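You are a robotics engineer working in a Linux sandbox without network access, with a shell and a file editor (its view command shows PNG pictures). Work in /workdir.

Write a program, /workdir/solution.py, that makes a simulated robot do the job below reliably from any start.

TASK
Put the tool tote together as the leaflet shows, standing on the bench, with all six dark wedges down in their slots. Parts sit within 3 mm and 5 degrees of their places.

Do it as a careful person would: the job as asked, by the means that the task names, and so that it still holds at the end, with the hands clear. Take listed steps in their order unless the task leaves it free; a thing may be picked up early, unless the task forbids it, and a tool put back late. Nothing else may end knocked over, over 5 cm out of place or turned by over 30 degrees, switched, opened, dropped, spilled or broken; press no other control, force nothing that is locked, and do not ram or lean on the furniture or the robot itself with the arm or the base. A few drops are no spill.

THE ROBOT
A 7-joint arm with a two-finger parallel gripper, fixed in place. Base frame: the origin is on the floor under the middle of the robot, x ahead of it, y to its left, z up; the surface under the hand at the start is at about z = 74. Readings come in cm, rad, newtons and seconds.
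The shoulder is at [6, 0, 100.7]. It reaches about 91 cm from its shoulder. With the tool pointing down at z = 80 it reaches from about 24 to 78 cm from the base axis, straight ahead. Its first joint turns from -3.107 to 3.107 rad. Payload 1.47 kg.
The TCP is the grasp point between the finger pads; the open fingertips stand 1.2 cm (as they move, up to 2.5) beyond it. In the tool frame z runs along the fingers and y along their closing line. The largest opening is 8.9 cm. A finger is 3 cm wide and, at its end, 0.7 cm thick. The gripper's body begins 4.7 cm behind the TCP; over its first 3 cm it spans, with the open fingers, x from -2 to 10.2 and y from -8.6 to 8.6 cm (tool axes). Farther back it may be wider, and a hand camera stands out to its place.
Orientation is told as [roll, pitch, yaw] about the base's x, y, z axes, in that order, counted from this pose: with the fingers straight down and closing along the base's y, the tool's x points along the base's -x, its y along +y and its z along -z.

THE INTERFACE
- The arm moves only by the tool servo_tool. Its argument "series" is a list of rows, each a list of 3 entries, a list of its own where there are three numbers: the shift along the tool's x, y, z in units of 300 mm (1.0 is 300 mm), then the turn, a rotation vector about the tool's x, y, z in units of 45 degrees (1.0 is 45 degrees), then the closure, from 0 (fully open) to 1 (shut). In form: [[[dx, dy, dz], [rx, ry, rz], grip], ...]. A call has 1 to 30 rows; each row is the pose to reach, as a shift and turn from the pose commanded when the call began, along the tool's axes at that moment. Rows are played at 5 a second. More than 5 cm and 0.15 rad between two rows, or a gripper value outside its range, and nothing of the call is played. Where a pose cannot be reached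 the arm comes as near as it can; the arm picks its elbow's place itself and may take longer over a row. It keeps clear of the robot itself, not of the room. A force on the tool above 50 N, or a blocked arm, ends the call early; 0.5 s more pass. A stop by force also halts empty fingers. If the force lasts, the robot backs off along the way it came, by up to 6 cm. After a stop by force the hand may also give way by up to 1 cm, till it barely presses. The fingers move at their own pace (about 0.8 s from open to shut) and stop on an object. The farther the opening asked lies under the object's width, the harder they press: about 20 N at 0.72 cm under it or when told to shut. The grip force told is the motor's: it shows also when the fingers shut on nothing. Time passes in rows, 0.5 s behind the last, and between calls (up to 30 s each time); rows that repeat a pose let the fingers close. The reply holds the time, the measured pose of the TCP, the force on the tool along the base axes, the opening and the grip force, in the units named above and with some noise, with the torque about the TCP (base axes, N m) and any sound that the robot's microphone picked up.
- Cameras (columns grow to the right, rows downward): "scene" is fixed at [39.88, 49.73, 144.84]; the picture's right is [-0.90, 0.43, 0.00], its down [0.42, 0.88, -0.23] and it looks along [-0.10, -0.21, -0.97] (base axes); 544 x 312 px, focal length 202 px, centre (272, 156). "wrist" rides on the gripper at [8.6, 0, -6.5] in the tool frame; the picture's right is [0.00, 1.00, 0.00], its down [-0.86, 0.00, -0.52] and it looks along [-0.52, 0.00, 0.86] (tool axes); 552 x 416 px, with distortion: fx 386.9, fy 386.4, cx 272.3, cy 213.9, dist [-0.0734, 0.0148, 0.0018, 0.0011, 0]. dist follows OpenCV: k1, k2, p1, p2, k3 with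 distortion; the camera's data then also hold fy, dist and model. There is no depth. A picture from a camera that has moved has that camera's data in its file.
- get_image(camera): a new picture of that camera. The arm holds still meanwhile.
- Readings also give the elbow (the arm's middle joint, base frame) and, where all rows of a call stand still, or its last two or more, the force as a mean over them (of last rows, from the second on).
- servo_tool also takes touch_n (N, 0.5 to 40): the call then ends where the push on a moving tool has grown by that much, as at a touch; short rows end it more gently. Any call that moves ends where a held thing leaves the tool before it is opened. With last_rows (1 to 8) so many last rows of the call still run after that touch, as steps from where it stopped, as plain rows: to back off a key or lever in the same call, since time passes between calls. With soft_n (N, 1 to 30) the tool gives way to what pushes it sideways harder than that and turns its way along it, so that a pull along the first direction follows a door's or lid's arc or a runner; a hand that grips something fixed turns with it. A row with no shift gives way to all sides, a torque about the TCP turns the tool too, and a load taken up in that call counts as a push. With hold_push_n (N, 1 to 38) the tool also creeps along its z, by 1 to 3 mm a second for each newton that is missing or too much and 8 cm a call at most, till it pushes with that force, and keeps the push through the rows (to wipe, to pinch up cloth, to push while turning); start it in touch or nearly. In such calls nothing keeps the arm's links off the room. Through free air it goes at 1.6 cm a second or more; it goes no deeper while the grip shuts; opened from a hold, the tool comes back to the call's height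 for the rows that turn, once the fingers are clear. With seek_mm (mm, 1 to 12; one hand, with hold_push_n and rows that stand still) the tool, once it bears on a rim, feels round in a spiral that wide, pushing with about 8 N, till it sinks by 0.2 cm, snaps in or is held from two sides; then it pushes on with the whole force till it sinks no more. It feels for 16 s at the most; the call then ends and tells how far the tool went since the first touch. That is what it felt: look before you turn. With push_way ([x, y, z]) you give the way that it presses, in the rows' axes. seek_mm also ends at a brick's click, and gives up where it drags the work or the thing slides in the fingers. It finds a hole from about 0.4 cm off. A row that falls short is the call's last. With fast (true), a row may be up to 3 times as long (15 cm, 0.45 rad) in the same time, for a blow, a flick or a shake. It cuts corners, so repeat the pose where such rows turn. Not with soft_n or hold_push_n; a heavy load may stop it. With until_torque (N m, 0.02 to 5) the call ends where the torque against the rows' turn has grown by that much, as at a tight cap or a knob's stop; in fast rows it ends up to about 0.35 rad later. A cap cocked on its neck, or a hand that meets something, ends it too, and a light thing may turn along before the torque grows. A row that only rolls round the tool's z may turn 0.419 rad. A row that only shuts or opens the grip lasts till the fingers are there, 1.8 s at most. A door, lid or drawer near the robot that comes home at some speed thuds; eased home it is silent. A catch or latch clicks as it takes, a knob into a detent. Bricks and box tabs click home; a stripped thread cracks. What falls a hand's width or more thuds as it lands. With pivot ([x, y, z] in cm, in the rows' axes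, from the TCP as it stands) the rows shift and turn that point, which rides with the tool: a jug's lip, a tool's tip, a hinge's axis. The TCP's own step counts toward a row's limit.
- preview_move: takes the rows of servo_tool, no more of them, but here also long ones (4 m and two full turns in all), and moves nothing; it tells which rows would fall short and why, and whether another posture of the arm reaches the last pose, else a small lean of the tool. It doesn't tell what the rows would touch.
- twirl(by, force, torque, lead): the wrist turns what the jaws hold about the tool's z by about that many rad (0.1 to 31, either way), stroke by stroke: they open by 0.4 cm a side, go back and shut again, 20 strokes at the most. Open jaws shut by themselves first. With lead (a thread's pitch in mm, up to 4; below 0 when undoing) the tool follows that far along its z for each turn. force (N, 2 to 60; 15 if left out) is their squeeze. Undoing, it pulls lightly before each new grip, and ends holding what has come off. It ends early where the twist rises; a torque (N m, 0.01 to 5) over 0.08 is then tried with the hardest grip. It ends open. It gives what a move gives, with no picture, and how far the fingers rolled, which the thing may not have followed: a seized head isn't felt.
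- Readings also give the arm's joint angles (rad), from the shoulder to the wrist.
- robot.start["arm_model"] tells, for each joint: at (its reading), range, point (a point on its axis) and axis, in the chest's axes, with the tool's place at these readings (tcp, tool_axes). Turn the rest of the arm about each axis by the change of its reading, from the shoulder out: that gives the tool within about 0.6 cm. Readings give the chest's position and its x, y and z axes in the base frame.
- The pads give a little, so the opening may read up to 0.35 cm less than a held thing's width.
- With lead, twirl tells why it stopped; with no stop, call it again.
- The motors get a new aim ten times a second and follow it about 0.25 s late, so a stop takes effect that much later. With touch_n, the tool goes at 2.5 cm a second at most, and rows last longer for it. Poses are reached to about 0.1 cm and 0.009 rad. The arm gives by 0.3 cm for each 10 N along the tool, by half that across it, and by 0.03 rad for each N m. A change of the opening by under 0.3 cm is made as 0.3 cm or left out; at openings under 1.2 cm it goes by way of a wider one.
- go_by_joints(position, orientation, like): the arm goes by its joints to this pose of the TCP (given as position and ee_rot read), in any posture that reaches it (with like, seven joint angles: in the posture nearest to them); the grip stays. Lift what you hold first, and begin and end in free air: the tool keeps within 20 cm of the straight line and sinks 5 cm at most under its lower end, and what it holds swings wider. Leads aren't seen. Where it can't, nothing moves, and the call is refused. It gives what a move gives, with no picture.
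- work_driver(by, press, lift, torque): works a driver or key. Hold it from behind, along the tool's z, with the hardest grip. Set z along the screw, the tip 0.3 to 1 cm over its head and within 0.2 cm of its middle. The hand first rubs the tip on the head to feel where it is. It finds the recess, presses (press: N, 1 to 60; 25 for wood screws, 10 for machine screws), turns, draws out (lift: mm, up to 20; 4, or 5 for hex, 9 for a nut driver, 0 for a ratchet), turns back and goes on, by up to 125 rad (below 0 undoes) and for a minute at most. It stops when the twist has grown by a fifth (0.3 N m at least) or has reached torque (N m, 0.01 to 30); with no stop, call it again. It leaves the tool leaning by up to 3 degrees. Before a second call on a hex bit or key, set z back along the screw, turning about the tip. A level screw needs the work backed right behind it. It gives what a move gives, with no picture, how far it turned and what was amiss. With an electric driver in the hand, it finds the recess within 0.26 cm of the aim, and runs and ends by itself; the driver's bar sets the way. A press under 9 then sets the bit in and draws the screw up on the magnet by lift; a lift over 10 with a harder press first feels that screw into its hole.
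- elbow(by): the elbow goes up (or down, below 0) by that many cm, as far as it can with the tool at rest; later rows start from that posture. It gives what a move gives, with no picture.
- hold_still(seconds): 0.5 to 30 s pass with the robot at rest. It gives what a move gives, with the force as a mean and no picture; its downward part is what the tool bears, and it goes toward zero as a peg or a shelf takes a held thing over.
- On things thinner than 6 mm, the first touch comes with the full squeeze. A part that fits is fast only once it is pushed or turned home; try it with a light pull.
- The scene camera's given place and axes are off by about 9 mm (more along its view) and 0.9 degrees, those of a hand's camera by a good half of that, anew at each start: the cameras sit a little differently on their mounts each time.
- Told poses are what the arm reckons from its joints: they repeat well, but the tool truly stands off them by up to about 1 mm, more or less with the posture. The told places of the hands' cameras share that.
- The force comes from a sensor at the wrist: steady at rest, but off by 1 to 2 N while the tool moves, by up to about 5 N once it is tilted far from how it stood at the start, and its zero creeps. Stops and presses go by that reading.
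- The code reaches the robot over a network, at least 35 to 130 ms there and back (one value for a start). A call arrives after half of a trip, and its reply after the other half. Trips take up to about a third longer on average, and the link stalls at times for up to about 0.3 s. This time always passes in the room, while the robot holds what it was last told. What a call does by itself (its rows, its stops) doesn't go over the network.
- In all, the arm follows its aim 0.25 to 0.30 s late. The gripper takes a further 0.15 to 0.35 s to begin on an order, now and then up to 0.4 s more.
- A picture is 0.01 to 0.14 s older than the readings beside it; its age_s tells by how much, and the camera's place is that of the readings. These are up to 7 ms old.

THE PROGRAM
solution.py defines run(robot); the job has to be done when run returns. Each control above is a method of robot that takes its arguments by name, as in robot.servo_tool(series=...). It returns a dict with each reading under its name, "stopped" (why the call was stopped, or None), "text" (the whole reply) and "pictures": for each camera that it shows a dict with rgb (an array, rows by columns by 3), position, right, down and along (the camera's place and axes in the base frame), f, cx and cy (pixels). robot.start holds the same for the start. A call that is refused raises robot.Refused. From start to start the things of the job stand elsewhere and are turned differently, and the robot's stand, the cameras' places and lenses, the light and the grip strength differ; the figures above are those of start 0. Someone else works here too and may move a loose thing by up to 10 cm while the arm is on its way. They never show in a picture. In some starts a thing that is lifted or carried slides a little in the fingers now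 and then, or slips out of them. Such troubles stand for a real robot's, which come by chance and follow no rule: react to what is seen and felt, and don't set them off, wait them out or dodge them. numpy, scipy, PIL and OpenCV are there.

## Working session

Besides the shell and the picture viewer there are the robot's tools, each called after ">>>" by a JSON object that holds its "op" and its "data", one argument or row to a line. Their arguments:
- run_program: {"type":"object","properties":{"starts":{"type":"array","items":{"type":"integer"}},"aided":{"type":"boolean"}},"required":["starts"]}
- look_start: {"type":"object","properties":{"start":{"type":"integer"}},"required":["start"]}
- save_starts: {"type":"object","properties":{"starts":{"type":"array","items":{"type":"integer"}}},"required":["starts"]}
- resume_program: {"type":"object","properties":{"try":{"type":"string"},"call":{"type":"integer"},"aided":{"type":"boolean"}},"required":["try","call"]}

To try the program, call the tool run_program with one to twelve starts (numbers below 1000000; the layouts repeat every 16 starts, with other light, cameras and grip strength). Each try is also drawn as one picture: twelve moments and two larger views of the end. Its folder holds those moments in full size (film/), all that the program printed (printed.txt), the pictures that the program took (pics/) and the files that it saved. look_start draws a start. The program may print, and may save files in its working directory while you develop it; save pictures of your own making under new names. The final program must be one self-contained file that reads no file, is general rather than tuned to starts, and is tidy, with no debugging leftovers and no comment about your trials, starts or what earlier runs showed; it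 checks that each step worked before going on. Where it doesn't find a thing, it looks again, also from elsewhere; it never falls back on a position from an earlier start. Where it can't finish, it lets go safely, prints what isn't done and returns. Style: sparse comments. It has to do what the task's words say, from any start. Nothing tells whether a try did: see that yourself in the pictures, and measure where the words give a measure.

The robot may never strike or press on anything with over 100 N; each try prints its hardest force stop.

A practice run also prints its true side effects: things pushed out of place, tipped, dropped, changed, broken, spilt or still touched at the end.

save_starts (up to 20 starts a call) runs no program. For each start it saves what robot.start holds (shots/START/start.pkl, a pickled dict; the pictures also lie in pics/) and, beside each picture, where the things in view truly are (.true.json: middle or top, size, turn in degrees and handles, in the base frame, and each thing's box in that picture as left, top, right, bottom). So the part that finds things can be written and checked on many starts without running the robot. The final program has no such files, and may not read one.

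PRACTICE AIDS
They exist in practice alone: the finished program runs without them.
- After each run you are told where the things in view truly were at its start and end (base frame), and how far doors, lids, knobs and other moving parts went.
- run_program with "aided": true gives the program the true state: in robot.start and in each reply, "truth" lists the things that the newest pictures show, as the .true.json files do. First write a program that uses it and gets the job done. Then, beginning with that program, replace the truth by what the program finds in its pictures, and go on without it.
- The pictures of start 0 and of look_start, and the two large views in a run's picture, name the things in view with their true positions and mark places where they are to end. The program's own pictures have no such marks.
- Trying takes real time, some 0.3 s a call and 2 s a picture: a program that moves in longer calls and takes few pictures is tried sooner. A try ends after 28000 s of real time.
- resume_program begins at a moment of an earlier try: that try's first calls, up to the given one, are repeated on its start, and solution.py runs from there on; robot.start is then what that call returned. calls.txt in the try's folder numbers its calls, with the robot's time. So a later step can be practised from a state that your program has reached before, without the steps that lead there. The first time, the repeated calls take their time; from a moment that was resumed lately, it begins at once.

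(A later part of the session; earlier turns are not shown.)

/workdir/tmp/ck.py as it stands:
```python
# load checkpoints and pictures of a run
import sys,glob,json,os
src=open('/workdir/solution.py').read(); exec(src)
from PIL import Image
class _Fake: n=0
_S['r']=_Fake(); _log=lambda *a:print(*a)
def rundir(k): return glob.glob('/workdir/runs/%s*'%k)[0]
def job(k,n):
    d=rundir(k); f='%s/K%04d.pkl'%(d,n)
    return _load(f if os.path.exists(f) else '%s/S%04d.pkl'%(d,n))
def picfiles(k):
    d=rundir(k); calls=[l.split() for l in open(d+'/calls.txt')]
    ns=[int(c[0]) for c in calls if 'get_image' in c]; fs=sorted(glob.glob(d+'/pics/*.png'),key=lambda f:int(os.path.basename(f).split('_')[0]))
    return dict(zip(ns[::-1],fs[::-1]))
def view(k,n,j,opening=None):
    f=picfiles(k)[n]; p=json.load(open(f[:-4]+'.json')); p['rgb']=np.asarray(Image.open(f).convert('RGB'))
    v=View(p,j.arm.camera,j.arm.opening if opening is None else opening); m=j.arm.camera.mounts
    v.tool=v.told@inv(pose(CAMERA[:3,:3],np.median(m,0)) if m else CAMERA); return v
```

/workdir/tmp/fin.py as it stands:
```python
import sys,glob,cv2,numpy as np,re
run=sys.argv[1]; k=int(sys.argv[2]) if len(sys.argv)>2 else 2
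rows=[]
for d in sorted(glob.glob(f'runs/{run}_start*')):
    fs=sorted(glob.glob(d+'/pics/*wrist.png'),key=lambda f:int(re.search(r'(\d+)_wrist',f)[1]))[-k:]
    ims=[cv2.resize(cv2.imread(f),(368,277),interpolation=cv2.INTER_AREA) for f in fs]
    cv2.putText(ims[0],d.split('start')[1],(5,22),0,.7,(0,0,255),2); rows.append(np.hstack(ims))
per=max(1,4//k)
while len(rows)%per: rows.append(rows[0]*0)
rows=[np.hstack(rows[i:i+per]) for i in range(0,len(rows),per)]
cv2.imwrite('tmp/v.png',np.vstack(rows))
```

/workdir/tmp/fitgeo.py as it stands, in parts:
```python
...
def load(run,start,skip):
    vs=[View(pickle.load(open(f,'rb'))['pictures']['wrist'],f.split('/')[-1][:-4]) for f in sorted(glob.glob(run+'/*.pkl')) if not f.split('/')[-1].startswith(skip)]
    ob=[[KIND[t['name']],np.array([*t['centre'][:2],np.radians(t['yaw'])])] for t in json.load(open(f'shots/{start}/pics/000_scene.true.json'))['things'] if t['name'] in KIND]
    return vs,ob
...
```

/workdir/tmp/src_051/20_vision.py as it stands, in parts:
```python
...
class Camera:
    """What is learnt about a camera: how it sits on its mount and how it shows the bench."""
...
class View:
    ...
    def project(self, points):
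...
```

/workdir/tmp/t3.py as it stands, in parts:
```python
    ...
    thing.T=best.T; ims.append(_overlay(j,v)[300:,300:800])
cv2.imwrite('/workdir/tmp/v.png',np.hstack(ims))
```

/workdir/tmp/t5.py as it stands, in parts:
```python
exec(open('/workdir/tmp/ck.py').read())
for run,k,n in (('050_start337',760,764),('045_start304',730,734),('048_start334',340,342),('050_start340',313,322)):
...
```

>>> {"op": "run_program", "data": {
  "starts": [348,349,350,351,352,353,354,355,356,357,358,359]
}}

```text
start 348: the program ran to its end; ended at 1473 s after 741 calls; force stops 0; side effects: none; picture: runs/051_start348/film.png
truly, at the start (base frame, cm): tote bottom middle [44.9, 37.1, 76.0], turned 123.0 degrees; tote end middle [25.6, 51.9, 82.2], turned -51.0 degrees; tote end middle [55.5, 13.3, 82.2], turned 125.0 degrees; grooved side middle [21.8, 54.9, 76.7], turned 45.0 degrees; grooved side middle [64.1, 10.9, 76.7], turned 43.0 degrees; tote divider middle [21.8, 64.0, 76.0], turned -135.0 degrees; tote divider middle [74.2, 2.4, 76.0], turned 180.0 degrees; handle bar middle [34.0, 30.9, 74.8], turned -52.0 degrees; tusk wedge middle [14.3, 38.6, 76.1], turned -133.0 degrees; tusk wedge middle [24.0, 17.5, 76.1], turned 175.0 degrees; tusk wedge middle [44.4, 15.3, 76.1], turned 126.0 degrees; tusk wedge middle [45.0, 1.4, 76.1], turned 143.0 degrees; tusk wedge middle [66.3, 19.5, 76.1], turned -77.0 degrees; tusk wedge middle [51.0, 0.6, 76.1], turned -144.0 degrees; key stand middle [29.1, 19.2, 75.4], turned -45.0 degrees; leaflet middle [55.6, 58.6, 87.3], turned -37.0 degrees
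truly, at the end (base frame, cm): tote bottom middle [44.7, 36.7, 76.0], turned 123.0 degrees; tote end middle [38.8, 45.7, 82.2], turned -56.0 degrees; tote end middle [50.6, 27.7, 82.2], turned 123.0 degrees; grooved side middle [49.5, 39.8, 79.3], turned 123.0 degrees; grooved side middle [40.1, 33.6, 79.3], turned -57.0 degrees; tote divider middle [42.9, 39.5, 80.0], turned -147.0 degrees; tote divider middle [46.7, 33.9, 80.0], turned -147.0 degrees; handle bar middle [44.7, 36.7, 88.2], turned -57.0 degrees; tusk wedge middle [38.1, 46.9, 88.9], turned 124.0 degrees; leaflet middle [55.6, 58.6, 87.3], turned -37.0 degrees; key stand middle [29.1, 19.2, 75.4], turned -45.0 degrees
The tote is assembled.

start 349: the program ran to its end; ended at 1528 s after 816 calls; force stops 0; side effects: none; picture: runs/051_start349/film.png
truly, at the start (base frame, cm): tote bottom middle [47.1, 32.6, 76.0], turned 134.0 degrees; tote end middle [32.1, 47.3, 82.2], turned -56.0 degrees; tote end middle [62.6, 21.7, 82.2], turned 123.0 degrees; grooved side middle [21.8, 59.8, 76.7], turned 64.0 degrees; grooved side middle [70.0, 18.3, 76.7], turned 42.0 degrees; tote divider middle [15.8, 40.7, 76.0], turned 134.0 degrees; tote divider middle [79.4, 11.5, 76.0], turned -8.0 degrees; handle bar middle [34.1, 24.2, 74.8], turned -45.0 degrees; tusk wedge middle [12.8, 37.0, 76.1], turned 73.0 degrees; tusk wedge middle [47.5, 10.7, 76.1], turned -26.0 degrees; tusk wedge middle [56.4, 11.4, 76.1], turned -75.0 degrees; tusk wedge middle [57.0, 35.0, 76.1], turned -83.0 degrees; tusk wedge middle [41.3, 26.5, 76.1], turned 30.0 degrees; tusk wedge middle [30.6, 35.5, 76.1], turned 113.0 degrees; key stand middle [29.1, 19.2, 75.4], turned -45.0 degrees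; leaflet middle [57.5, 55.9, 87.3], turned -48.0 degrees
truly, at the end (base frame, cm): tote bottom middle [47.0, 32.7, 76.0], turned 134.0 degrees; tote end middle [39.5, 40.4, 82.2], turned -45.0 degrees; tote end middle [54.5, 24.9, 82.2], turned 134.0 degrees; grooved side middle [43.1, 28.7, 79.3], turned -46.0 degrees; grooved side middle [51.1, 36.5, 79.3], turned 134.0 degrees; tote divider middle [44.7, 35.0, 80.0], turned -136.0 degrees; tote divider middle [49.5, 30.1, 80.0], turned -136.0 degrees; handle bar middle [47.0, 32.7, 88.2], turned -46.0 degrees; tusk wedge middle [38.6, 41.4, 88.9], turned 135.0 degrees; tusk wedge middle [55.5, 24.0, 88.9], turned -46.0 degrees; tusk wedge middle [36.7, 39.5, 77.9], turned 135.0 degrees; tusk wedge middle [40.4, 43.2, 77.9], turned -45.0 degrees; leaflet middle [57.5, 55.9, 87.3], turned -48.0 degrees; key stand middle [29.1, 19.2, 75.4], turned -45.0 degrees
Trying again: things have moved.
The tote is assembled.

start 350: the program ran to its end; ended at 2218 s after 1056 calls; force stops 0; side effects: none; picture: runs/051_start350/film.png
truly, at the start (base frame, cm): tote bottom middle [46.8, 26.7, 76.0], turned 136.0 degrees; tote end middle [38.6, 53.4, 82.2], turned -39.0 degrees; tote end middle [61.6, 11.8, 82.2], turned 126.0 degrees; grooved side middle [30.0, 54.0, 76.7], turned 51.0 degrees; grooved side middle [68.1, 7.3, 76.7], turned 30.0 degrees; tote divider middle [14.8, 42.5, 76.0], turned 100.0 degrees; tote divider middle [51.7, 6.8, 76.0], turned 137.0 degrees; handle bar middle [56.3, 34.6, 74.8], turned 133.0 degrees; tusk wedge middle [44.1, 9.3, 76.1], turned 178.0 degrees; tusk wedge middle [29.3, 39.6, 76.1], turned -73.0 degrees; tusk wedge middle [33.6, 25.7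, 76.1], turned -41.0 degrees; tusk wedge middle [17.8, 27.2, 76.1], turned -49.0 degrees; tusk wedge middle [36.3, 19.3, 76.1], turned 169.0 degrees; tusk wedge middle [43.8, 16.8, 76.1], turned 41.0 degrees; key stand middle [32.7, 15.7, 75.4], turned -45.0 degrees
truly, at the end (base frame, cm): tote bottom middle [48.9, 28.7, 76.0], turned 136.0 degrees; tote end middle [41.1, 36.2, 82.2], turned -44.0 degrees; tote end middle [56.7, 21.2, 82.2], turned 136.0 degrees; grooved side middle [52.8, 32.7, 79.3], turned 136.0 degrees; grooved side middle [45.0, 24.7, 79.3], turned -44.0 degrees; tote divider middle [46.4, 31.1, 80.0], turned 46.0 degrees; tote divider middle [51.3, 26.3, 80.0], turned -134.0 degrees; handle bar middle [48.9, 28.7, 88.2], turned -44.0 degrees; tusk wedge middle [38.4, 35.3, 77.9], turned -44.0 degrees; tusk wedge middle [42.0, 39.0, 77.9], turned -44.0 degrees; tusk wedge middle [40.1, 37.1, 88.9], turned 136.0 degrees; leaflet middle [69.9, 41.1, 87.3], turned -46.0 degrees; key stand middle [32.7, 15.7, 75.4], turned -45.0 degrees
Trying again: the wedge slipped out.
Trying again: the handle bar slipped out.
The tote is assembled.

start 351: the program ran to its end; ended at 1521 s after 790 calls; force stops 0; side effects: none; picture: runs/051_start351/film.png
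truly, at the start (base frame, cm): tote bottom middle [46.8, 38.0, 76.0], turned -43.0 degrees; tote end middle [32.9, 63.9, 82.2], turned -41.0 degrees; tote end middle [57.7, 23.8, 82.2], turned 136.0 degrees; grooved side middle [21.6, 59.4, 76.7], turned 46.0 degrees; grooved side middle [56.6, 12.3, 76.7], turned 59.0 degrees; tote divider middle [34.6, 78.3, 76.0], turned 177.0 degrees; tote divider middle [80.2, 24.8, 76.0], turned 65.0 degrees; handle bar middle [33.3, 33.8, 74.8], turned -47.0 degrees; tusk wedge middle [12.5, 36.4, 76.1], turned 162.0 degrees; tusk wedge middle [9.6, 52.5, 76.1], turned 51.0 degrees; tusk wedge middle [24.4, 56.6, 76.1], turned 16.0 degrees; tusk wedge middle [37.8, 54.0, 76.1], turned 4.0 degrees; tusk wedge middle [16.7, 44.3, 76.1], turned -128.0 degrees; tusk wedge middle [69.0, 9.0, 76.1], turned -97.0 degrees; key stand middle [29.1, 26.3, 75.4], turned -45.0 degrees
truly, at the end (base frame, cm): tote bottom middle [47.0, 37.6, 76.0], turned -43.0 degrees; tote end middle [39.1, 45.0, 82.2], turned -43.0 degrees; tote end middle [54.9, 30.2, 82.2], turned 137.0 degrees; grooved side middle [50.8, 41.8, 79.3], turned 137.0 degrees; grooved side middle [43.0, 33.6, 79.3], turned -43.0 degrees; tote divider middle [44.5, 40.1, 80.0], turned 47.0 degrees; tote divider middle [49.4, 35.4, 80.0], turned 47.0 degrees; handle bar middle [47.0, 37.6, 88.2], turned -43.0 degrees; tusk wedge middle [40.0, 47.8, 77.9], turned 137.0 degrees; tusk wedge middle [38.2, 45.9, 88.9], turned -43.0 degrees; leaflet middle [65.2, 53.3, 87.3], turned -47.0 degrees; key stand middle [29.1, 26.3, 75.4], turned -45.0 degrees
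The tote is assembled.

start 352: the program ran to its end; ended at 1452 s after 767 calls; force stops 0; side effects: none; picture: runs/051_start352/film.png
truly, at the start (base frame, cm): tote bottom middle [51.6, 35.3, 76.0], turned -54.0 degrees; tote end middle [37.3, 60.6, 82.2], turned -43.0 degrees; tote end middle [72.5, 29.3, 82.2], turned 135.0 degrees; grooved side middle [30.5, 65.2, 76.7], turned 42.0 degrees; grooved side middle [68.6, 17.5, 76.7], turned 48.0 degrees; tote divider middle [53.5, 48.0, 76.0], turned 138.0 degrees; tote divider middle [74.7, 8.3, 76.0], turned -147.0 degrees; handle bar middle [42.4, 28.4, 74.8], turned -50.0 degrees; tusk wedge middle [40.2, 53.0, 76.1], turned -76.0 degrees; tusk wedge middle [23.3, 46.3, 76.1], turned 10.0 degrees; tusk wedge middle [25.9, 43.2, 76.1], turned -35.0 degrees; tusk wedge middle [54.0, 15.1, 76.1], turned 167.0 degrees; tusk wedge middle [30.6, 46.4, 76.1], turned -154.0 degrees; tusk wedge middle [57.3, 9.5, 76.1], turned 4.0 degrees; key stand middle [36.2, 26.3, 75.4], turned -45.0 degrees
truly, at the end (base frame, cm): tote bottom middle [52.1, 35.0, 76.0], turned -53.0 degrees; tote end middle [45.6, 43.7, 82.2], turned -54.0 degrees; tote end middle [58.5, 26.4, 82.2], turned 128.0 degrees; grooved side middle [47.7, 31.5, 79.2], turned -53.0 degrees; grooved side middle [56.6, 38.4, 79.3], turned 127.0 degrees; tote divider middle [50.1, 37.7, 80.0], turned 38.0 degrees; tote divider middle [54.2, 32.2, 80.0], turned -142.0 degrees; handle bar middle [52.1, 35.0, 88.2], turned -53.0 degrees; tusk wedge middle [59.3, 25.3, 88.9], turned -53.0 degrees; tusk wedge middle [44.8, 44.7, 88.9], turned -54.0 degrees; tusk wedge middle [57.2, 23.7, 77.9], turned 128.0 degrees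; leaflet middle [64.6, 62.5, 87.3], turned -51.0 degrees; key stand middle [36.2, 26.3, 75.4], turned -45.0 degrees
Trying again: things have moved.
The tote is assembled.

start 353: the program ran to its end; ended at 6349 s after 2345 calls; force stops 0; side effects: none; picture: runs/051_start353/film.png
truly, at the start (base frame, cm): tote bottom middle [55.5, 32.7, 76.0], turned -56.0 degrees; tote end middle [44.4, 55.3, 82.2], turned -46.0 degrees; tote end middle [78.9, 22.1, 82.2], turned 137.0 degrees; grooved side middle [39.0, 56.9, 76.7], turned 41.0 degrees; grooved side middle [76.1, 8.9, 76.7], turned 42.0 degrees; tote divider middle [32.5, 57.7, 76.0], turned 39.0 degrees; tote divider middle [85.7, 5.2, 76.0], turned 48.0 degrees; handle bar middle [73.0, 23.7, 74.8], turned -136.0 degrees; tusk wedge middle [66.1, 46.4, 76.1], turned 43.0 degrees; tusk wedge middle [33.5, 42.6, 76.1], turned -71.0 degrees; tusk wedge middle [53.1, 50.2, 76.1], turned 44.0 degrees; tusk wedge middle [29.6, 33.5, 76.1], turned -119.0 degrees; tusk wedge middle [67.6, 12.7, 76.1], turned 130.0 degrees; tusk wedge middle [65.6, 38.4, 76.1], turned -12.0 degrees
truly, at the end (base frame, cm): tote bottom middle [55.5, 32.6, 76.0], turned -56.0 degrees; tote end middle [49.5, 41.6, 82.2], turned -56.0 degrees; tote end middle [61.4, 23.7, 82.2], turned 124.0 degrees; grooved side middle [60.1, 35.7, 79.3], turned 124.0 degrees; grooved side middle [50.8, 29.4, 79.3], turned -56.0 degrees; tote divider middle [32.5, 57.7, 76.0], turned 39.0 degrees; tote divider middle [57.4, 29.7, 80.0], turned -146.0 degrees; tusk wedge middle [46.6, 41.3, 77.9], turned 124.0 degrees; tusk wedge middle [29.0, 45.6, 76.1], turned 45.0 degrees; tusk wedge middle [26.0, 41.0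, 76.1], turned -15.0 degrees
Trying again: no divider can be brought to its place.
Trying again: no divider can be brought to its place.
Trying again: no divider can be brought to its place.
Trying again: no divider can be brought to its place.
Trying again: no divider can be brought to its place.
Trying again: no divider can be brought to its place.
Trying again: no divider can be brought to its place.
Trying again: no divider can be brought to its place.
Trying again: no divider can be brought to its place.
Trying again: no divider can be brought to its place.
Trying again: no divider can be brought to its place.
Trying again: no divider can be brought to its place.
Trying again: no divider can be brought to its place.
Trying again: no divider can be brought to its place.
Trying again: no divider can be brought to its place.
Trying again: no divider can be brought to its place.
Trying again: no divider can be brought to its place.
Trying again: no divider can be brought to its place.
Trying again: no divider can be brought to its place.
Trying again: no divider can be brought to its place.
Trying again: no divider can be brought to its place.
Trying again: no divider can be brought to its place.
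Trying again: no divider can be brought to its place.
Trying again: no divider can be brought to its place.
Not in place: divider, handle bar, wedge, wedge

start 354: the program ran to its end; ended at 1652 s after 870 calls; force stops 0; side effects: none; picture: runs/051_start354/film.png
truly, at the start (base frame, cm): tote bottom middle [45.6, 49.3, 76.0], turned 129.0 degrees; tote end middle [31.6, 62.6, 82.2], turned -58.0 degrees; tote end middle [65.7, 28.5, 82.2], turned 149.0 degrees; grooved side middle [24.5, 71.0, 76.7], turned 46.0 degrees; grooved side middle [72.3, 22.2, 76.7], turned 60.0 degrees; tote divider middle [17.0, 49.8, 76.0], turned 161.0 degrees; tote divider middle [78.3, 4.9, 76.0], turned -125.0 degrees; handle bar middle [41.5, 34.1, 74.8], turned -31.0 degrees; tusk wedge middle [25.3, 64.6, 76.1], turned 127.0 degrees; tusk wedge middle [29.2, 47.3, 76.1], turned -89.0 degrees; tusk wedge middle [57.5, 33.2, 76.1], turned -151.0 degrees; tusk wedge middle [25.0, 54.5, 76.1], turned 25.0 degrees; tusk wedge middle [64.2, 39.0, 76.1], turned -61.0 degrees; tusk wedge middle [54.6, 16.5, 76.1], turned -71.0 degrees; key stand middle [32.7, 29.9, 75.4], turned -45.0 degrees
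truly, at the end (base frame, cm): tote bottom middle [46.9, 47.6, 76.0], turned 139.0 degrees; tote end middle [38.6, 54.6, 82.2], turned -41.0 degrees; tote end middle [55.1, 40.5, 82.2], turned 139.0 degrees; grooved side middle [43.0, 43.4, 79.3], turned -41.0 degrees; grooved side middle [50.4, 52.0, 79.3], turned 139.0 degrees; tote divider middle [44.2, 49.9, 80.0], turned -131.0 degrees; tote divider middle [49.3, 45.5, 80.0], turned -131.0 degrees; handle bar middle [46.9, 47.6, 88.2], turned 139.0 degrees; tusk wedge middle [37.6, 55.4, 88.9], turned 139.0 degrees; tusk wedge middle [36.0, 53.6, 77.9], turned -41.0 degrees; tusk wedge middle [56.0, 39.7, 88.9], turned -41.0 degrees; leaflet middle [70.5, 60.1, 87.3], turned -51.0 degrees; key stand middle [32.7, 29.9, 75.4], turned -45.0 degrees
Trying again: things have moved.
The tote is assembled.

start 355: the program ran to its end; ended at 1633 s after 867 calls; force stops 0; side effects: none; picture: runs/051_start355/film.png
truly, at the start (base frame, cm): tote bottom middle [51.1, 37.4, 76.0], turned 141.0 degrees; tote end middle [33.2, 58.0, 82.2], turned -35.0 degrees; tote end middle [67.0, 22.6, 82.2], turned 121.0 degrees; grooved side middle [24.3, 63.6, 76.7], turned 40.0 degrees; grooved side middle [75.0, 18.4, 76.7], turned 62.0 degrees; tote divider middle [9.9, 45.3, 76.0], turned 137.0 degrees; tote divider middle [47.0, 27.2, 76.0], turned -42.0 degrees; handle bar middle [37.8, 25.2, 74.8], turned -46.0 degrees; tusk wedge middle [39.4, 51.6, 76.1], turned 106.0 degrees; tusk wedge middle [54.1, 12.5, 76.1], turned -50.0 degrees; tusk wedge middle [29.7, 40.3, 76.1], turned -92.0 degrees; tusk wedge middle [36.4, 48.2, 76.1], turned 16.0 degrees; tusk wedge middle [31.0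, 45.6, 76.1], turned 69.0 degrees; tusk wedge middle [47.2, 8.8, 76.1], turned -70.0 degrees; key stand middle [32.7, 22.8, 75.4], turned -45.0 degrees
truly, at the end (base frame, cm): tote bottom middle [51.0, 37.2, 76.0], turned 141.0 degrees; tote end middle [42.6, 44.0, 82.2], turned -38.0 degrees; tote end middle [59.4, 30.4, 82.2], turned 140.0 degrees; grooved side middle [47.5, 32.9, 79.3], turned -39.0 degrees; grooved side middle [54.7, 41.5, 79.2], turned 141.0 degrees; tote divider middle [48.5, 39.3, 80.0], turned 50.0 degrees; tote divider middle [53.7, 35.0, 80.0], turned -130.0 degrees; handle bar middle [51.0, 37.1, 88.2], turned -39.0 degrees; tusk wedge middle [41.6, 44.7, 88.9], turned 142.0 degrees; tusk wedge middle [43.2, 46.9, 77.9], turned -38.0 degrees; tusk wedge middle [39.9, 42.8, 77.9], turned -39.0 degrees; leaflet middle [62.9, 55.1, 87.3], turned -44.0 degrees; key stand middle [32.7, 22.8, 75.4], turned -45.0 degrees
Trying again: no grip on the handle bar.
Trying again: things have moved.
The tote is assembled.

start 356: the program ran to its end; ended at 1584 s after 844 calls; force stops 0; side effects: none; picture: runs/051_start356/film.png
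truly, at the start (base frame, cm): tote bottom middle [43.8, 39.4, 76.0], turned -65.0 degrees; tote end middle [30.3, 53.0, 82.2], turned -47.0 degrees; tote end middle [67.0, 20.7, 82.2], turned 131.0 degrees; grooved side middle [25.3, 57.3, 76.7], turned 58.0 degrees; grooved side middle [74.0, 17.6, 76.7], turned 43.0 degrees; tote divider middle [9.0, 47.8, 76.0], turned 63.0 degrees; tote divider middle [55.0, 10.8, 76.0], turned -137.0 degrees; handle bar middle [28.1, 29.2, 74.8], turned 141.0 degrees; tusk wedge middle [13.1, 32.5, 76.1], turned 177.0 degrees; tusk wedge middle [17.6, 44.2, 76.1], turned 76.0 degrees; tusk wedge middle [30.7, 34.4, 76.1], turned 61.0 degrees; tusk wedge middle [35.6, 29.7, 76.1], turned 93.0 degrees; tusk wedge middle [45.8, 19.4, 76.1], turned -152.0 degrees; tusk wedge middle [47.8, 0.9, 76.1], turned -156.0 degrees; key stand middle [29.1, 19.2, 75.4], turned -45.0 degrees
truly, at the end (base frame, cm): tote bottom middle [44.3, 37.6, 76.0], turned -60.0 degrees; tote end middle [38.9, 47.0, 82.2], turned -60.0 degrees; tote end middle [49.8, 28.3, 82.2], turned 120.0 degrees; grooved side middle [49.2, 40.4, 79.3], turned 120.0 degrees; grooved side middle [39.5, 34.8, 79.3], turned -60.0 degrees; tote divider middle [42.7, 40.6, 80.0], turned 30.0 degrees; tote divider middle [46.1, 34.7, 80.0], turned -150.0 degrees; handle bar middle [44.3, 37.7, 88.2], turned 120.0 degrees; tusk wedge middle [38.2, 48.2, 88.9], turned 120.0 degrees; tusk wedge middle [40.5, 49.4, 77.9], turned -60.0 degrees; leaflet middle [61.1, 57.5, 87.3], turned -38.0 degrees; key stand middle [29.1, 19.2, 75.4], turned -45.0 degrees
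The tote is assembled.

start 357: the program ran to its end; ended at 1556 s after 835 calls; force stops 0; side effects: none; picture: runs/051_start357/film.png
truly, at the start (base frame, cm): tote bottom middle [46.0, 29.0, 76.0], turned -45.0 degrees; tote end middle [31.3, 47.1, 82.2], turned -57.0 degrees; tote end middle [62.0, 17.2, 82.2], turned 143.0 degrees; grooved side middle [22.0, 49.2, 76.7], turned 48.0 degrees; grooved side middle [74.8, 16.2, 76.7], turned 44.0 degrees; tote divider middle [17.9, 52.4, 76.0], turned 59.0 degrees; tote divider middle [63.0, -4.2, 76.0], turned 30.0 degrees; handle bar middle [37.3, 18.5, 74.8], turned -47.0 degrees; tusk wedge middle [31.0, 38.0, 76.1], turned 1.0 degrees; tusk wedge middle [45.9, 39.3, 76.1], turned 51.0 degrees; tusk wedge middle [58.4, 34.9, 76.1], turned 145.0 degrees; tusk wedge middle [15.4, 37.5, 76.1], turned 146.0 degrees; tusk wedge middle [45.9, 17.2, 76.1], turned 92.0 degrees; tusk wedge middle [54.2, 1.4, 76.1], turned -127.0 degrees; key stand middle [32.7, 15.7, 75.4], turned -45.0 degrees
truly, at the end (base frame, cm): tote bottom middle [46.2, 28.5, 76.0], turned -45.0 degrees; tote end middle [38.6, 36.1, 82.2], turned -45.0 degrees; tote end middle [53.8, 20.8, 82.2], turned 135.0 degrees; grooved side middle [42.2, 24.6, 79.3], turned -45.0 degrees; grooved side middle [50.1, 32.5, 79.3], turned 135.0 degrees; tote divider middle [43.7, 30.9, 80.0], turned 45.0 degrees; tote divider middle [48.6, 26.1, 80.0], turned 45.0 degrees; handle bar middle [46.2, 28.5, 88.2], turned -45.0 degrees; tusk wedge middle [35.8, 35.3, 77.9], turned 135.0 degrees; tusk wedge middle [39.5, 39.0, 77.9], turned -45.0 degrees; tusk wedge middle [37.7, 37.0, 88.9], turned 135.0 degrees; tusk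 wedge middle [54.8, 20.0, 88.9], turned -45.0 degrees; leaflet middle [63.3, 54.5, 87.3], turned -44.0 degrees; key stand middle [32.7, 15.7, 75.4], turned -45.0 degrees
Trying again: things have moved.
Trying again: things have moved.
The tote is assembled.

start 358: the program ran to its end; ended at 1551 s after 832 calls; force stops 0; side effects: none; picture: runs/051_start358/film.png
truly, at the start (base frame, cm): tote bottom middle [47.2, 5.7, 76.0], turned -91.0 degrees; tote end middle [55.4, 27.7, 82.2], turned -77.0 degrees; tote end middle [56.8, -15.5, 82.2], turned 96.0 degrees; grooved side middle [49.3, 35.7, 76.7], turned 1.0 degrees; grooved side middle [38.9, -29.5, 76.7], turned -9.0 degrees; tote divider middle [56.3, 3.4, 76.0], turned 82.0 degrees; tote divider middle [71.4, -31.3, 76.0], turned 35.0 degrees; handle bar middle [36.8, -0.7, 74.8], turned -90.0 degrees; tusk wedge middle [31.8, 33.1, 76.1], turned 127.0 degrees; tusk wedge middle [24.6, -2.7, 76.1], turned 43.0 degrees; tusk wedge middle [58.7, 12.5, 76.1], turned -35.0 degrees; tusk wedge middle [39.1, 24.6, 76.1], turned 142.0 degrees; tusk wedge middle [32.4, 27.1, 76.1], turned 64.0 degrees; tusk wedge middle [41.0, -15.1, 76.1], turned 135.0 degrees; key stand middle [29.2, 3.0, 75.4], turned -90.0 degrees
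truly, at the end (base frame, cm): tote bottom middle [47.2, 5.6, 76.0], turned -91.0 degrees; tote end middle [47.4, 16.3, 82.2], turned -91.0 degrees; tote end middle [47.0, -5.2, 82.2], turned 89.0 degrees; grooved side middle [52.8, 5.5, 79.3], turned 89.0 degrees; grooved side middle [41.6, 5.7, 79.3], turned -91.0 degrees; tote divider middle [47.2, 2.2, 80.0], turned -1.0 degrees; tote divider middle [47.3, 9.0, 80.0], turned -1.0 degrees; handle bar middle [47.2, 5.5, 88.2], turned 89.0 degrees; tusk wedge middle [47.4, 17.6, 88.9], turned 89.0 degrees; tusk wedge middle [49.6, -6.6, 77.9], turned -91.0 degrees; tusk wedge middle [47.0, -6.6, 88.9], turned 89.0 degrees; tusk wedge middle [44.4, -6.5, 77.9], turned 89.0 degrees; leaflet middle [74.4, 13.3, 87.3], turned -91.0 degrees; key stand middle [29.2, 3.0, 75.4], turned -90.0 degrees
The tote is assembled.

start 359: the program ran to its end; ended at 1540 s after 849 calls; force stops 0; side effects: none; picture: runs/051_start359/film.png
truly, at the start (base frame, cm): tote bottom middle [49.3, 42.3, 76.0], turned -49.0 degrees; tote end middle [24.8, 57.6, 82.2], turned -38.0 degrees; tote end middle [70.0, 31.8, 82.2], turned 139.0 degrees; grooved side middle [28.4, 69.8, 76.7], turned 44.0 degrees; grooved side middle [74.2, 26.5, 76.7], turned 57.0 degrees; tote divider middle [35.4, 43.4, 76.0], turned -40.0 degrees; tote divider middle [60.2, 17.7, 76.0], turned -69.0 degrees; handle bar middle [32.9, 31.8, 74.8], turned -46.0 degrees; tusk wedge middle [26.6, 44.2, 76.1], turned -58.0 degrees; tusk wedge middle [19.6, 44.8, 76.1], turned 128.0 degrees; tusk wedge middle [9.8, 57.5, 76.1], turned -118.0 degrees; tusk wedge middle [46.9, 30.6, 76.1], turned 16.0 degrees; tusk wedge middle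 [40.2, 33.4, 76.1], turned -48.0 degrees; tusk wedge middle [49.8, 15.6, 76.1], turned 12.0 degrees; key stand middle [29.1, 26.3, 75.4], turned -45.0 degrees
truly, at the end (base frame, cm): tote bottom middle [49.4, 42.1, 76.0], turned -48.0 degrees; tote end middle [42.1, 50.2, 82.2], turned -48.0 degrees; grooved side middle [53.4, 45.9, 79.3], turned 132.0 degrees; grooved side middle [45.1, 38.5, 79.3], turned -48.0 degrees; tote divider middle [47.0, 44.7, 80.0], turned 42.0 degrees; tote divider middle [51.5, 39.6, 80.0], turned -138.0 degrees; handle bar middle [49.3, 42.1, 88.2], turned -48.0 degrees; tusk wedge middle [43.2, 52.9, 77.9], turned 132.0 degrees; tusk wedge middle [41.3, 51.1, 88.9], turned -48.0 degrees; leaflet middle [60.5, 58.3, 87.3], turned -45.0 degrees; key stand middle [29.1, 26.3, 75.4], turned -45.0 degrees
Trying again: things have moved.
The tote is assembled.
```

```bash
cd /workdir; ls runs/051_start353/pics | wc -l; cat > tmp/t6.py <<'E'
exec(open('/workdir/tmp/ck.py').read()) if '_load' in open('/workdir/solution.py').read() else exec(open('/workdir/solution.py').read())
import glob,json,os
from PIL import Image
fs=sorted(glob.glob('/workdir/runs/051_start353/pics/*wrist.png'),key=lambda f:int(os.path.basename(f).split('_')[0]))
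cam=Camera(); out=[]
for f in fs[:22]+fs[-30:]:
    p=json.load(open(f[:-4]+'.json')); p['rgb']=np.asarray(Image.open(f).convert('RGB'))
    v=View(p,cam); uv,ok=v.project(np.array([[32.5,57.7,76.0]]))
    if ok[0]:
        u,w=uv[0].astype(int); im=cv2.copyMakeBorder(p['rgb'],90,90,90,90,0)[w:w+180,u:u+180]
        im=cv2.resize(im[...,::-1],None,fx=2,fy=2,interpolation=cv2.INTER_CUBIC); cv2.putText(im,os.path.basename(f)[:4],(3,18),0,.6,(0,0,255),2); out.append(im)
print(len(out)); out=out[:12]
while len(out)%4: out.append(out[0]*0)
cv2.imwrite('/workdir/tmp/v.png',np.vstack([np.hstack(out[i:i+4]) for i in range(0,len(out),4)]))
E
export OMP_NUM_THREADS=1; python3 tmp/t6.py; sed -n 277,433p src/20_vision.py
```

```text
1568
22
def floor_grid(low, high, cell):
    return np.stack(np.meshgrid(*(np.arange(a, b, cell) for a, b in zip(low, high))), -1)


def at_height(grid, z):
    return np.concatenate([grid, np.full((*grid.shape[:-1], 1), z)], -1)


def same_both_ways(shape, T):
    return any(abs(rotvec(T @ twin @ inv(T))[2]) > 3 for twin in shape.twins)


def template_peaks(shape, rest, evidence, grid, allowed, count):
    """Allowed places on the grid where slices of the resting shape agree with evidence(height)."""
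    cell = grid[0, 1, 0] - grid[0, 0, 0]
    hull = carry(rest, shape.hull)
    top, reach = hull[:, 2].max(), norm(hull[:, :2]).max()
    half = int((reach + 1.5) / cell) + 1
    patch = floor_grid([-half * cell] * 2, [(half + 0.5) * cell] * 2, cell / 2)[:4 * half + 1, :4 * half + 1]
    layers = []
    for z in [top - 0.1, 0.55 * top, 0.2 * top][:3 if top > 2 else 1]:
        solid = shape.inside(carry(inv(rest), at_height(patch, z))).astype(np.float32)
        ring = cv2.dilate(solid, np.ones((2 * int(2 / cell) + 1,) * 2)) - cv2.dilate(solid, np.ones((3, 3)))
        kernel = solid / solid.sum() - (0.3 if layers else 0.7) * ring / ring.sum()
        layers.append((kernel * (0.5 if layers else 1), evidence(z)))
    halves = same_both_ways(shape, rest) or top > 5
    turns = np.arange(0, np.pi if halves else 2 * np.pi, min(0.26, 1.0 / reach))
    best, best_turn = np.full(grid.shape[:2], -9, np.float32), np.zeros(grid.shape[:2])
    for turn in turns:
        warp = cv2.getRotationMatrix2D((2 * half, 2 * half), -np.degrees(turn), 1)
        score = 0
        for kernel, layer in layers:
            turned = cv2.blur(cv2.warpAffine(kernel, warp, kernel.shape), (3, 3))[::2, ::2] * 4
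            score = score + cv2.filter2D(layer, -1, turned, borderType=cv2.BORDER_CONSTANT)
        best_turn[score > best] = turn
        best = np.maximum(best, score)
    best *= allowed * 2 / (len(layers) + 1)
    peaks = []
    for _ in range(count):
        cell_index = np.unravel_index(best.argmax(), best.shape)
        peaks.append((best[cell_index], shift(*grid[cell_index], 0) @ spin(best_turn[cell_index] * Z) @ rest))
        best[norm(grid - grid[cell_index]) < max(1.5, 0.4 * reach)] = -9
    return peaks


def evidence_for(shape, views, others, grid, level):
    """How far the pictures agree that the shape's colour is at some height over the grid."""
    maps = []
    for view in views:
        free = 1 - view.outline(view.fingers()).astype(np.float32)
        for other in others:
            covered = cv2.dilate(view.outline(carry(other.T, other.shape.blocks)), np.ones((5, 5)))
            free *= 1 - covered * (1 if other.shape is LEAFLET else np.minimum(1, 3 * view.tone(other.shape.tone)))
        maps.append(np.dstack([free * view.tone(shape.tone), free]))

    def evidence(z):
        total = np.zeros((*grid.shape[:2], 2))
        for view, both in zip(views, maps):
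            uv, framed = view.project(at_height(grid, level + z))
            total = total + sample(both, uv) * framed[..., None]
        return (total[..., 0] / (total[..., 1] + 0.4)).astype(np.float32)

    return evidence


def turned_round(shape, T):
    return spin_about(carry(T, shape.middle), np.pi * Z) @ T


def best_facing(shape, fit, views, others):
    """Some things look much the same both ways round: takes the way that shows more of their edges."""
    if same_both_ways(shape, fit.T):
        return fit
    spans = (3, 2, 2) if fit.score > 0.7 else WIDE
    other_way = Fit([Thing(shape, turned_round(shape, fit.T))], views, others, spans=spans)
    return max(fit, other_way, key=lambda f: f.total)


def overlap(shape, T, other):
    return other.shape.inside(carry(inv(other.T) @ T, shape.skin)).mean()


def tumbled_poses(shape, views, others, spot, radius, count=5):
    """Poses at any height and any way up in which the shape fills a space that has its colour in the pictures."""
    cell, reach, dice = 0.25 if shape is WEDGE else 0.4, radius + shape.radius, np.random.default_rng(0)
    grid = floor_grid(spot[:2] - reach, spot[:2] + reach, cell)
    evidence = evidence_for(shape, views, others, grid, spot[2])
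    space = np.pad(np.array([evidence((k + 0.5) * cell).T for k in range(int(22 / cell))]).transpose(1, 2, 0) ** 3, 1)
    origin = np.r_[grid[0, 0] - cell, spot[2] - cell / 2]
    cells = np.argwhere(space > 0.1)
    for other in others:
        near = cells[norm(origin + cells * cell - other.middle) < other.shape.radius]
        space[tuple(near[other.shape.inside(carry(inv(other.T), origin + near * cell))].T)] = 0
    cells = np.argwhere(space >= 0.5 * space.max())
    points = 0.95 * (dice.permutation(shape.skin)[:60] - shape.middle)

    def filled(middles, turns):
        index = ((middles[:, None] + points @ turns.transpose(0, 2, 1) - origin) / cell).round().astype(int)
        return space[tuple(np.clip(index, 0, np.array(space.shape) - 1).T)].mean(0)

    middles, turns = origin + dice.choice(cells, 20000) * cell, Rotation.random(20000, dice).as_matrix()
    scores = filled(middles, turns)
    for step in np.geomspace(1.2, 0.1, 80):
        keep = np.argsort(-scores)[:400]
        middles, turns, scores = middles[keep], turns[keep], scores[keep]
        sways = dice.normal(0, step, (400, 3)) / np.maximum(1, norm(np.cross(points[:, None], np.eye(3))).max(0))
        moved = middles + dice.normal(0, step / 2, (400, 3)), turns @ Rotation.from_rotvec(sways).as_matrix()
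        better = filled(*moved) > scores
        middles[better], turns[better] = moved[0][better], moved[1][better]
        scores = filled(middles, turns)
    found = []
    for k in np.argsort(-scores):
        T = pose(turns[k], middles[k]) @ shift(-shape.middle)
        if len(found) < count and all(shape.apart(T @ twin, other) > 1 for other in found for twin in shape.twins):
            found.append(T)
    return found


def search(shape, views, others, spot, radius, rests):
    """Fits of the shape where it may rest within radius of a spot and at its height, best first."""
    reach = radius + shape.radius + 2
    grid = floor_grid(spot[:2] - reach, spot[:2] + reach, 0.3 if shape is WEDGE else 0.4)
    evidence = functools.lru_cache(None)(evidence_for(shape, views, others, grid, spot[2]))
    allowed, fits = norm(grid - spot[:2]) < radius, []
    for stand in (other.T[:2] for other in others if other.shape is STAND):  # the bench ends just before it
        allowed &= (grid - stand[:, 3]) @ stand[:, 1] * np.sign(stand[:, 1] @ stand[:, 3]) > -10
    count = 20 if len(rests) == 1 else 3 if radius < 30 else 8
    peaks = [peak for rest in rests for peak in template_peaks(shape, rest, evidence, grid, allowed, count)]
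    for merit, T in sorted(peaks, key=lambda peak: -peak[0]):
        if merit > 0.12:
            fit = Fit([Thing(shape, shift(spot[2] * Z) @ T)], views, others, spans=WIDE)
            fit = best_facing(shape, fit, views, others)
            if fit.count > 20 and all(overlap(shape, fit.T, other) < 0.1 for other in others):
                fits.append(fit)
                if fit.score > 0.8 and len(rests) == 1:
                    break
    return sorted(fits, key=lambda f: -f.score)


def leaflet_pose(views, frame):
    """The leaflet's pose behind the frame, where its face covers the paper in the pictures best, or None."""
    x, up = np.array(list(itertools.product((0, 3, 8, 14, 18, 20.3, 21.7, 24), (-3, -0.7, 0.7, 3, 7, 12, 18)))).T
    points = np.concatenate(mirrored([np.c_[x, -9.75 + 0.5 * up, np.maximum(0, 0.866 * up)]], X))
    inside = np.tile((x < 21) & (up > 0), 2)
    T, size = frame @ shift(28, 0, 0) @ spin(-QUARTER * Z), np.array([24, 14, 0.5])
    for counts in (25, 17, 11), (7, 7, 7), (7, 7, 7):
        steps = itertools.product(*(np.linspace(-most, most, n) for most, n in zip(size, counts)))
        poses = np.array([T @ shift(u, v, 0) @ spin(turn * Z) for u, v, turn in steps])
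        paper = seen = 0
        for view in views:
            uv, framed = view.project(points @ poses[:, :3, :3].transpose(0, 2, 1) + poses[:, None, :3, 3])
            framed = framed * (1 - sample(view.outline(view.fingers()), uv))
            paper, seen = paper + framed * sample(view.tone('paper'), uv), seen + framed
        share = (paper + 0.1) / (seen + 0.3)
        scores = share[:, inside].mean(1) - share[:, ~inside].mean(1)
        T, size = poses[scores.argmax()], 3 * size / (np.array(counts) - 1)
    return Fit([Thing(LEAFLET, T)], views, [], spans=WIDE).T if scores.max() > 0.35 else None
```

View /workdir/tmp/v.png

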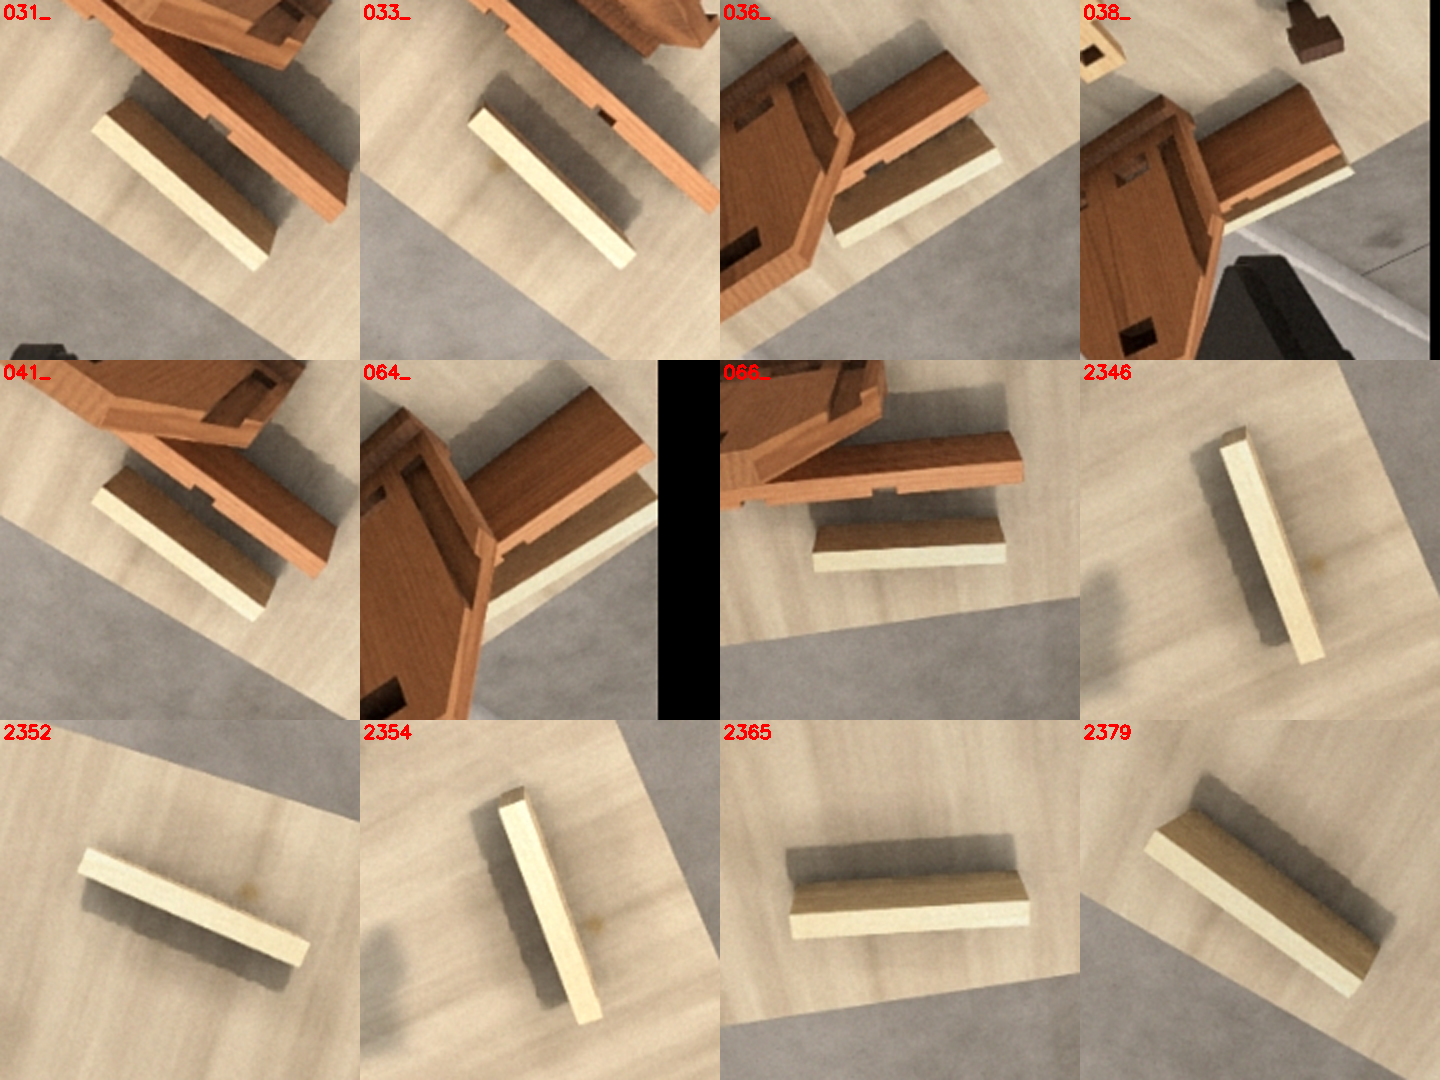

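```bash
cd /workdir; cmp solution.py tmp/solution_051.py && echo same; export OMP_NUM_THREADS=1; python3 tmp/fin.py 051 2; wc -l src/*.py; cat tmp/ck.py
```

```text
same
   268 src/10_geom.py
   433 src/20_vision.py
   200 src/30_arm.py
   267 src/40_bench.py
   340 src/45_lookout.py
   479 src/50_plan.py
   579 src/60_job.py
    74 src/x_base.py
  2640 total
# load checkpoints and pictures of a run
import sys,glob,json,os
src=open('/workdir/solution.py').read(); exec(src)
from PIL import Image
class _Fake: n=0
_S['r']=_Fake(); _log=lambda *a:print(*a)
def rundir(k): return glob.glob('/workdir/runs/%s*'%k)[0]
def job(k,n):
    d=rundir(k); f='%s/K%04d.pkl'%(d,n)
    return _load(f if os.path.exists(f) else '%s/S%04d.pkl'%(d,n))
def picfiles(k):
    d=rundir(k); calls=[l.split() for l in open(d+'/calls.txt')]
    ns=[int(c[0]) for c in calls if 'get_image' in c]; fs=sorted(glob.glob(d+'/pics/*.png'),key=lambda f:int(os.path.basename(f).split('_')[0]))
    return dict(zip(ns[::-1],fs[::-1]))
def view(k,n,j,opening=None):
    f=picfiles(k)[n]; p=json.load(open(f[:-4]+'.json')); p['rgb']=np.asarray(Image.open(f).convert('RGB'))
    v=View(p,j.arm.camera,j.arm.opening if opening is None else opening); m=j.arm.camera.mounts
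    v.tool=v.told@inv(pose(CAMERA[:3,:3],np.median(m,0)) if m else CAMERA); return v
```

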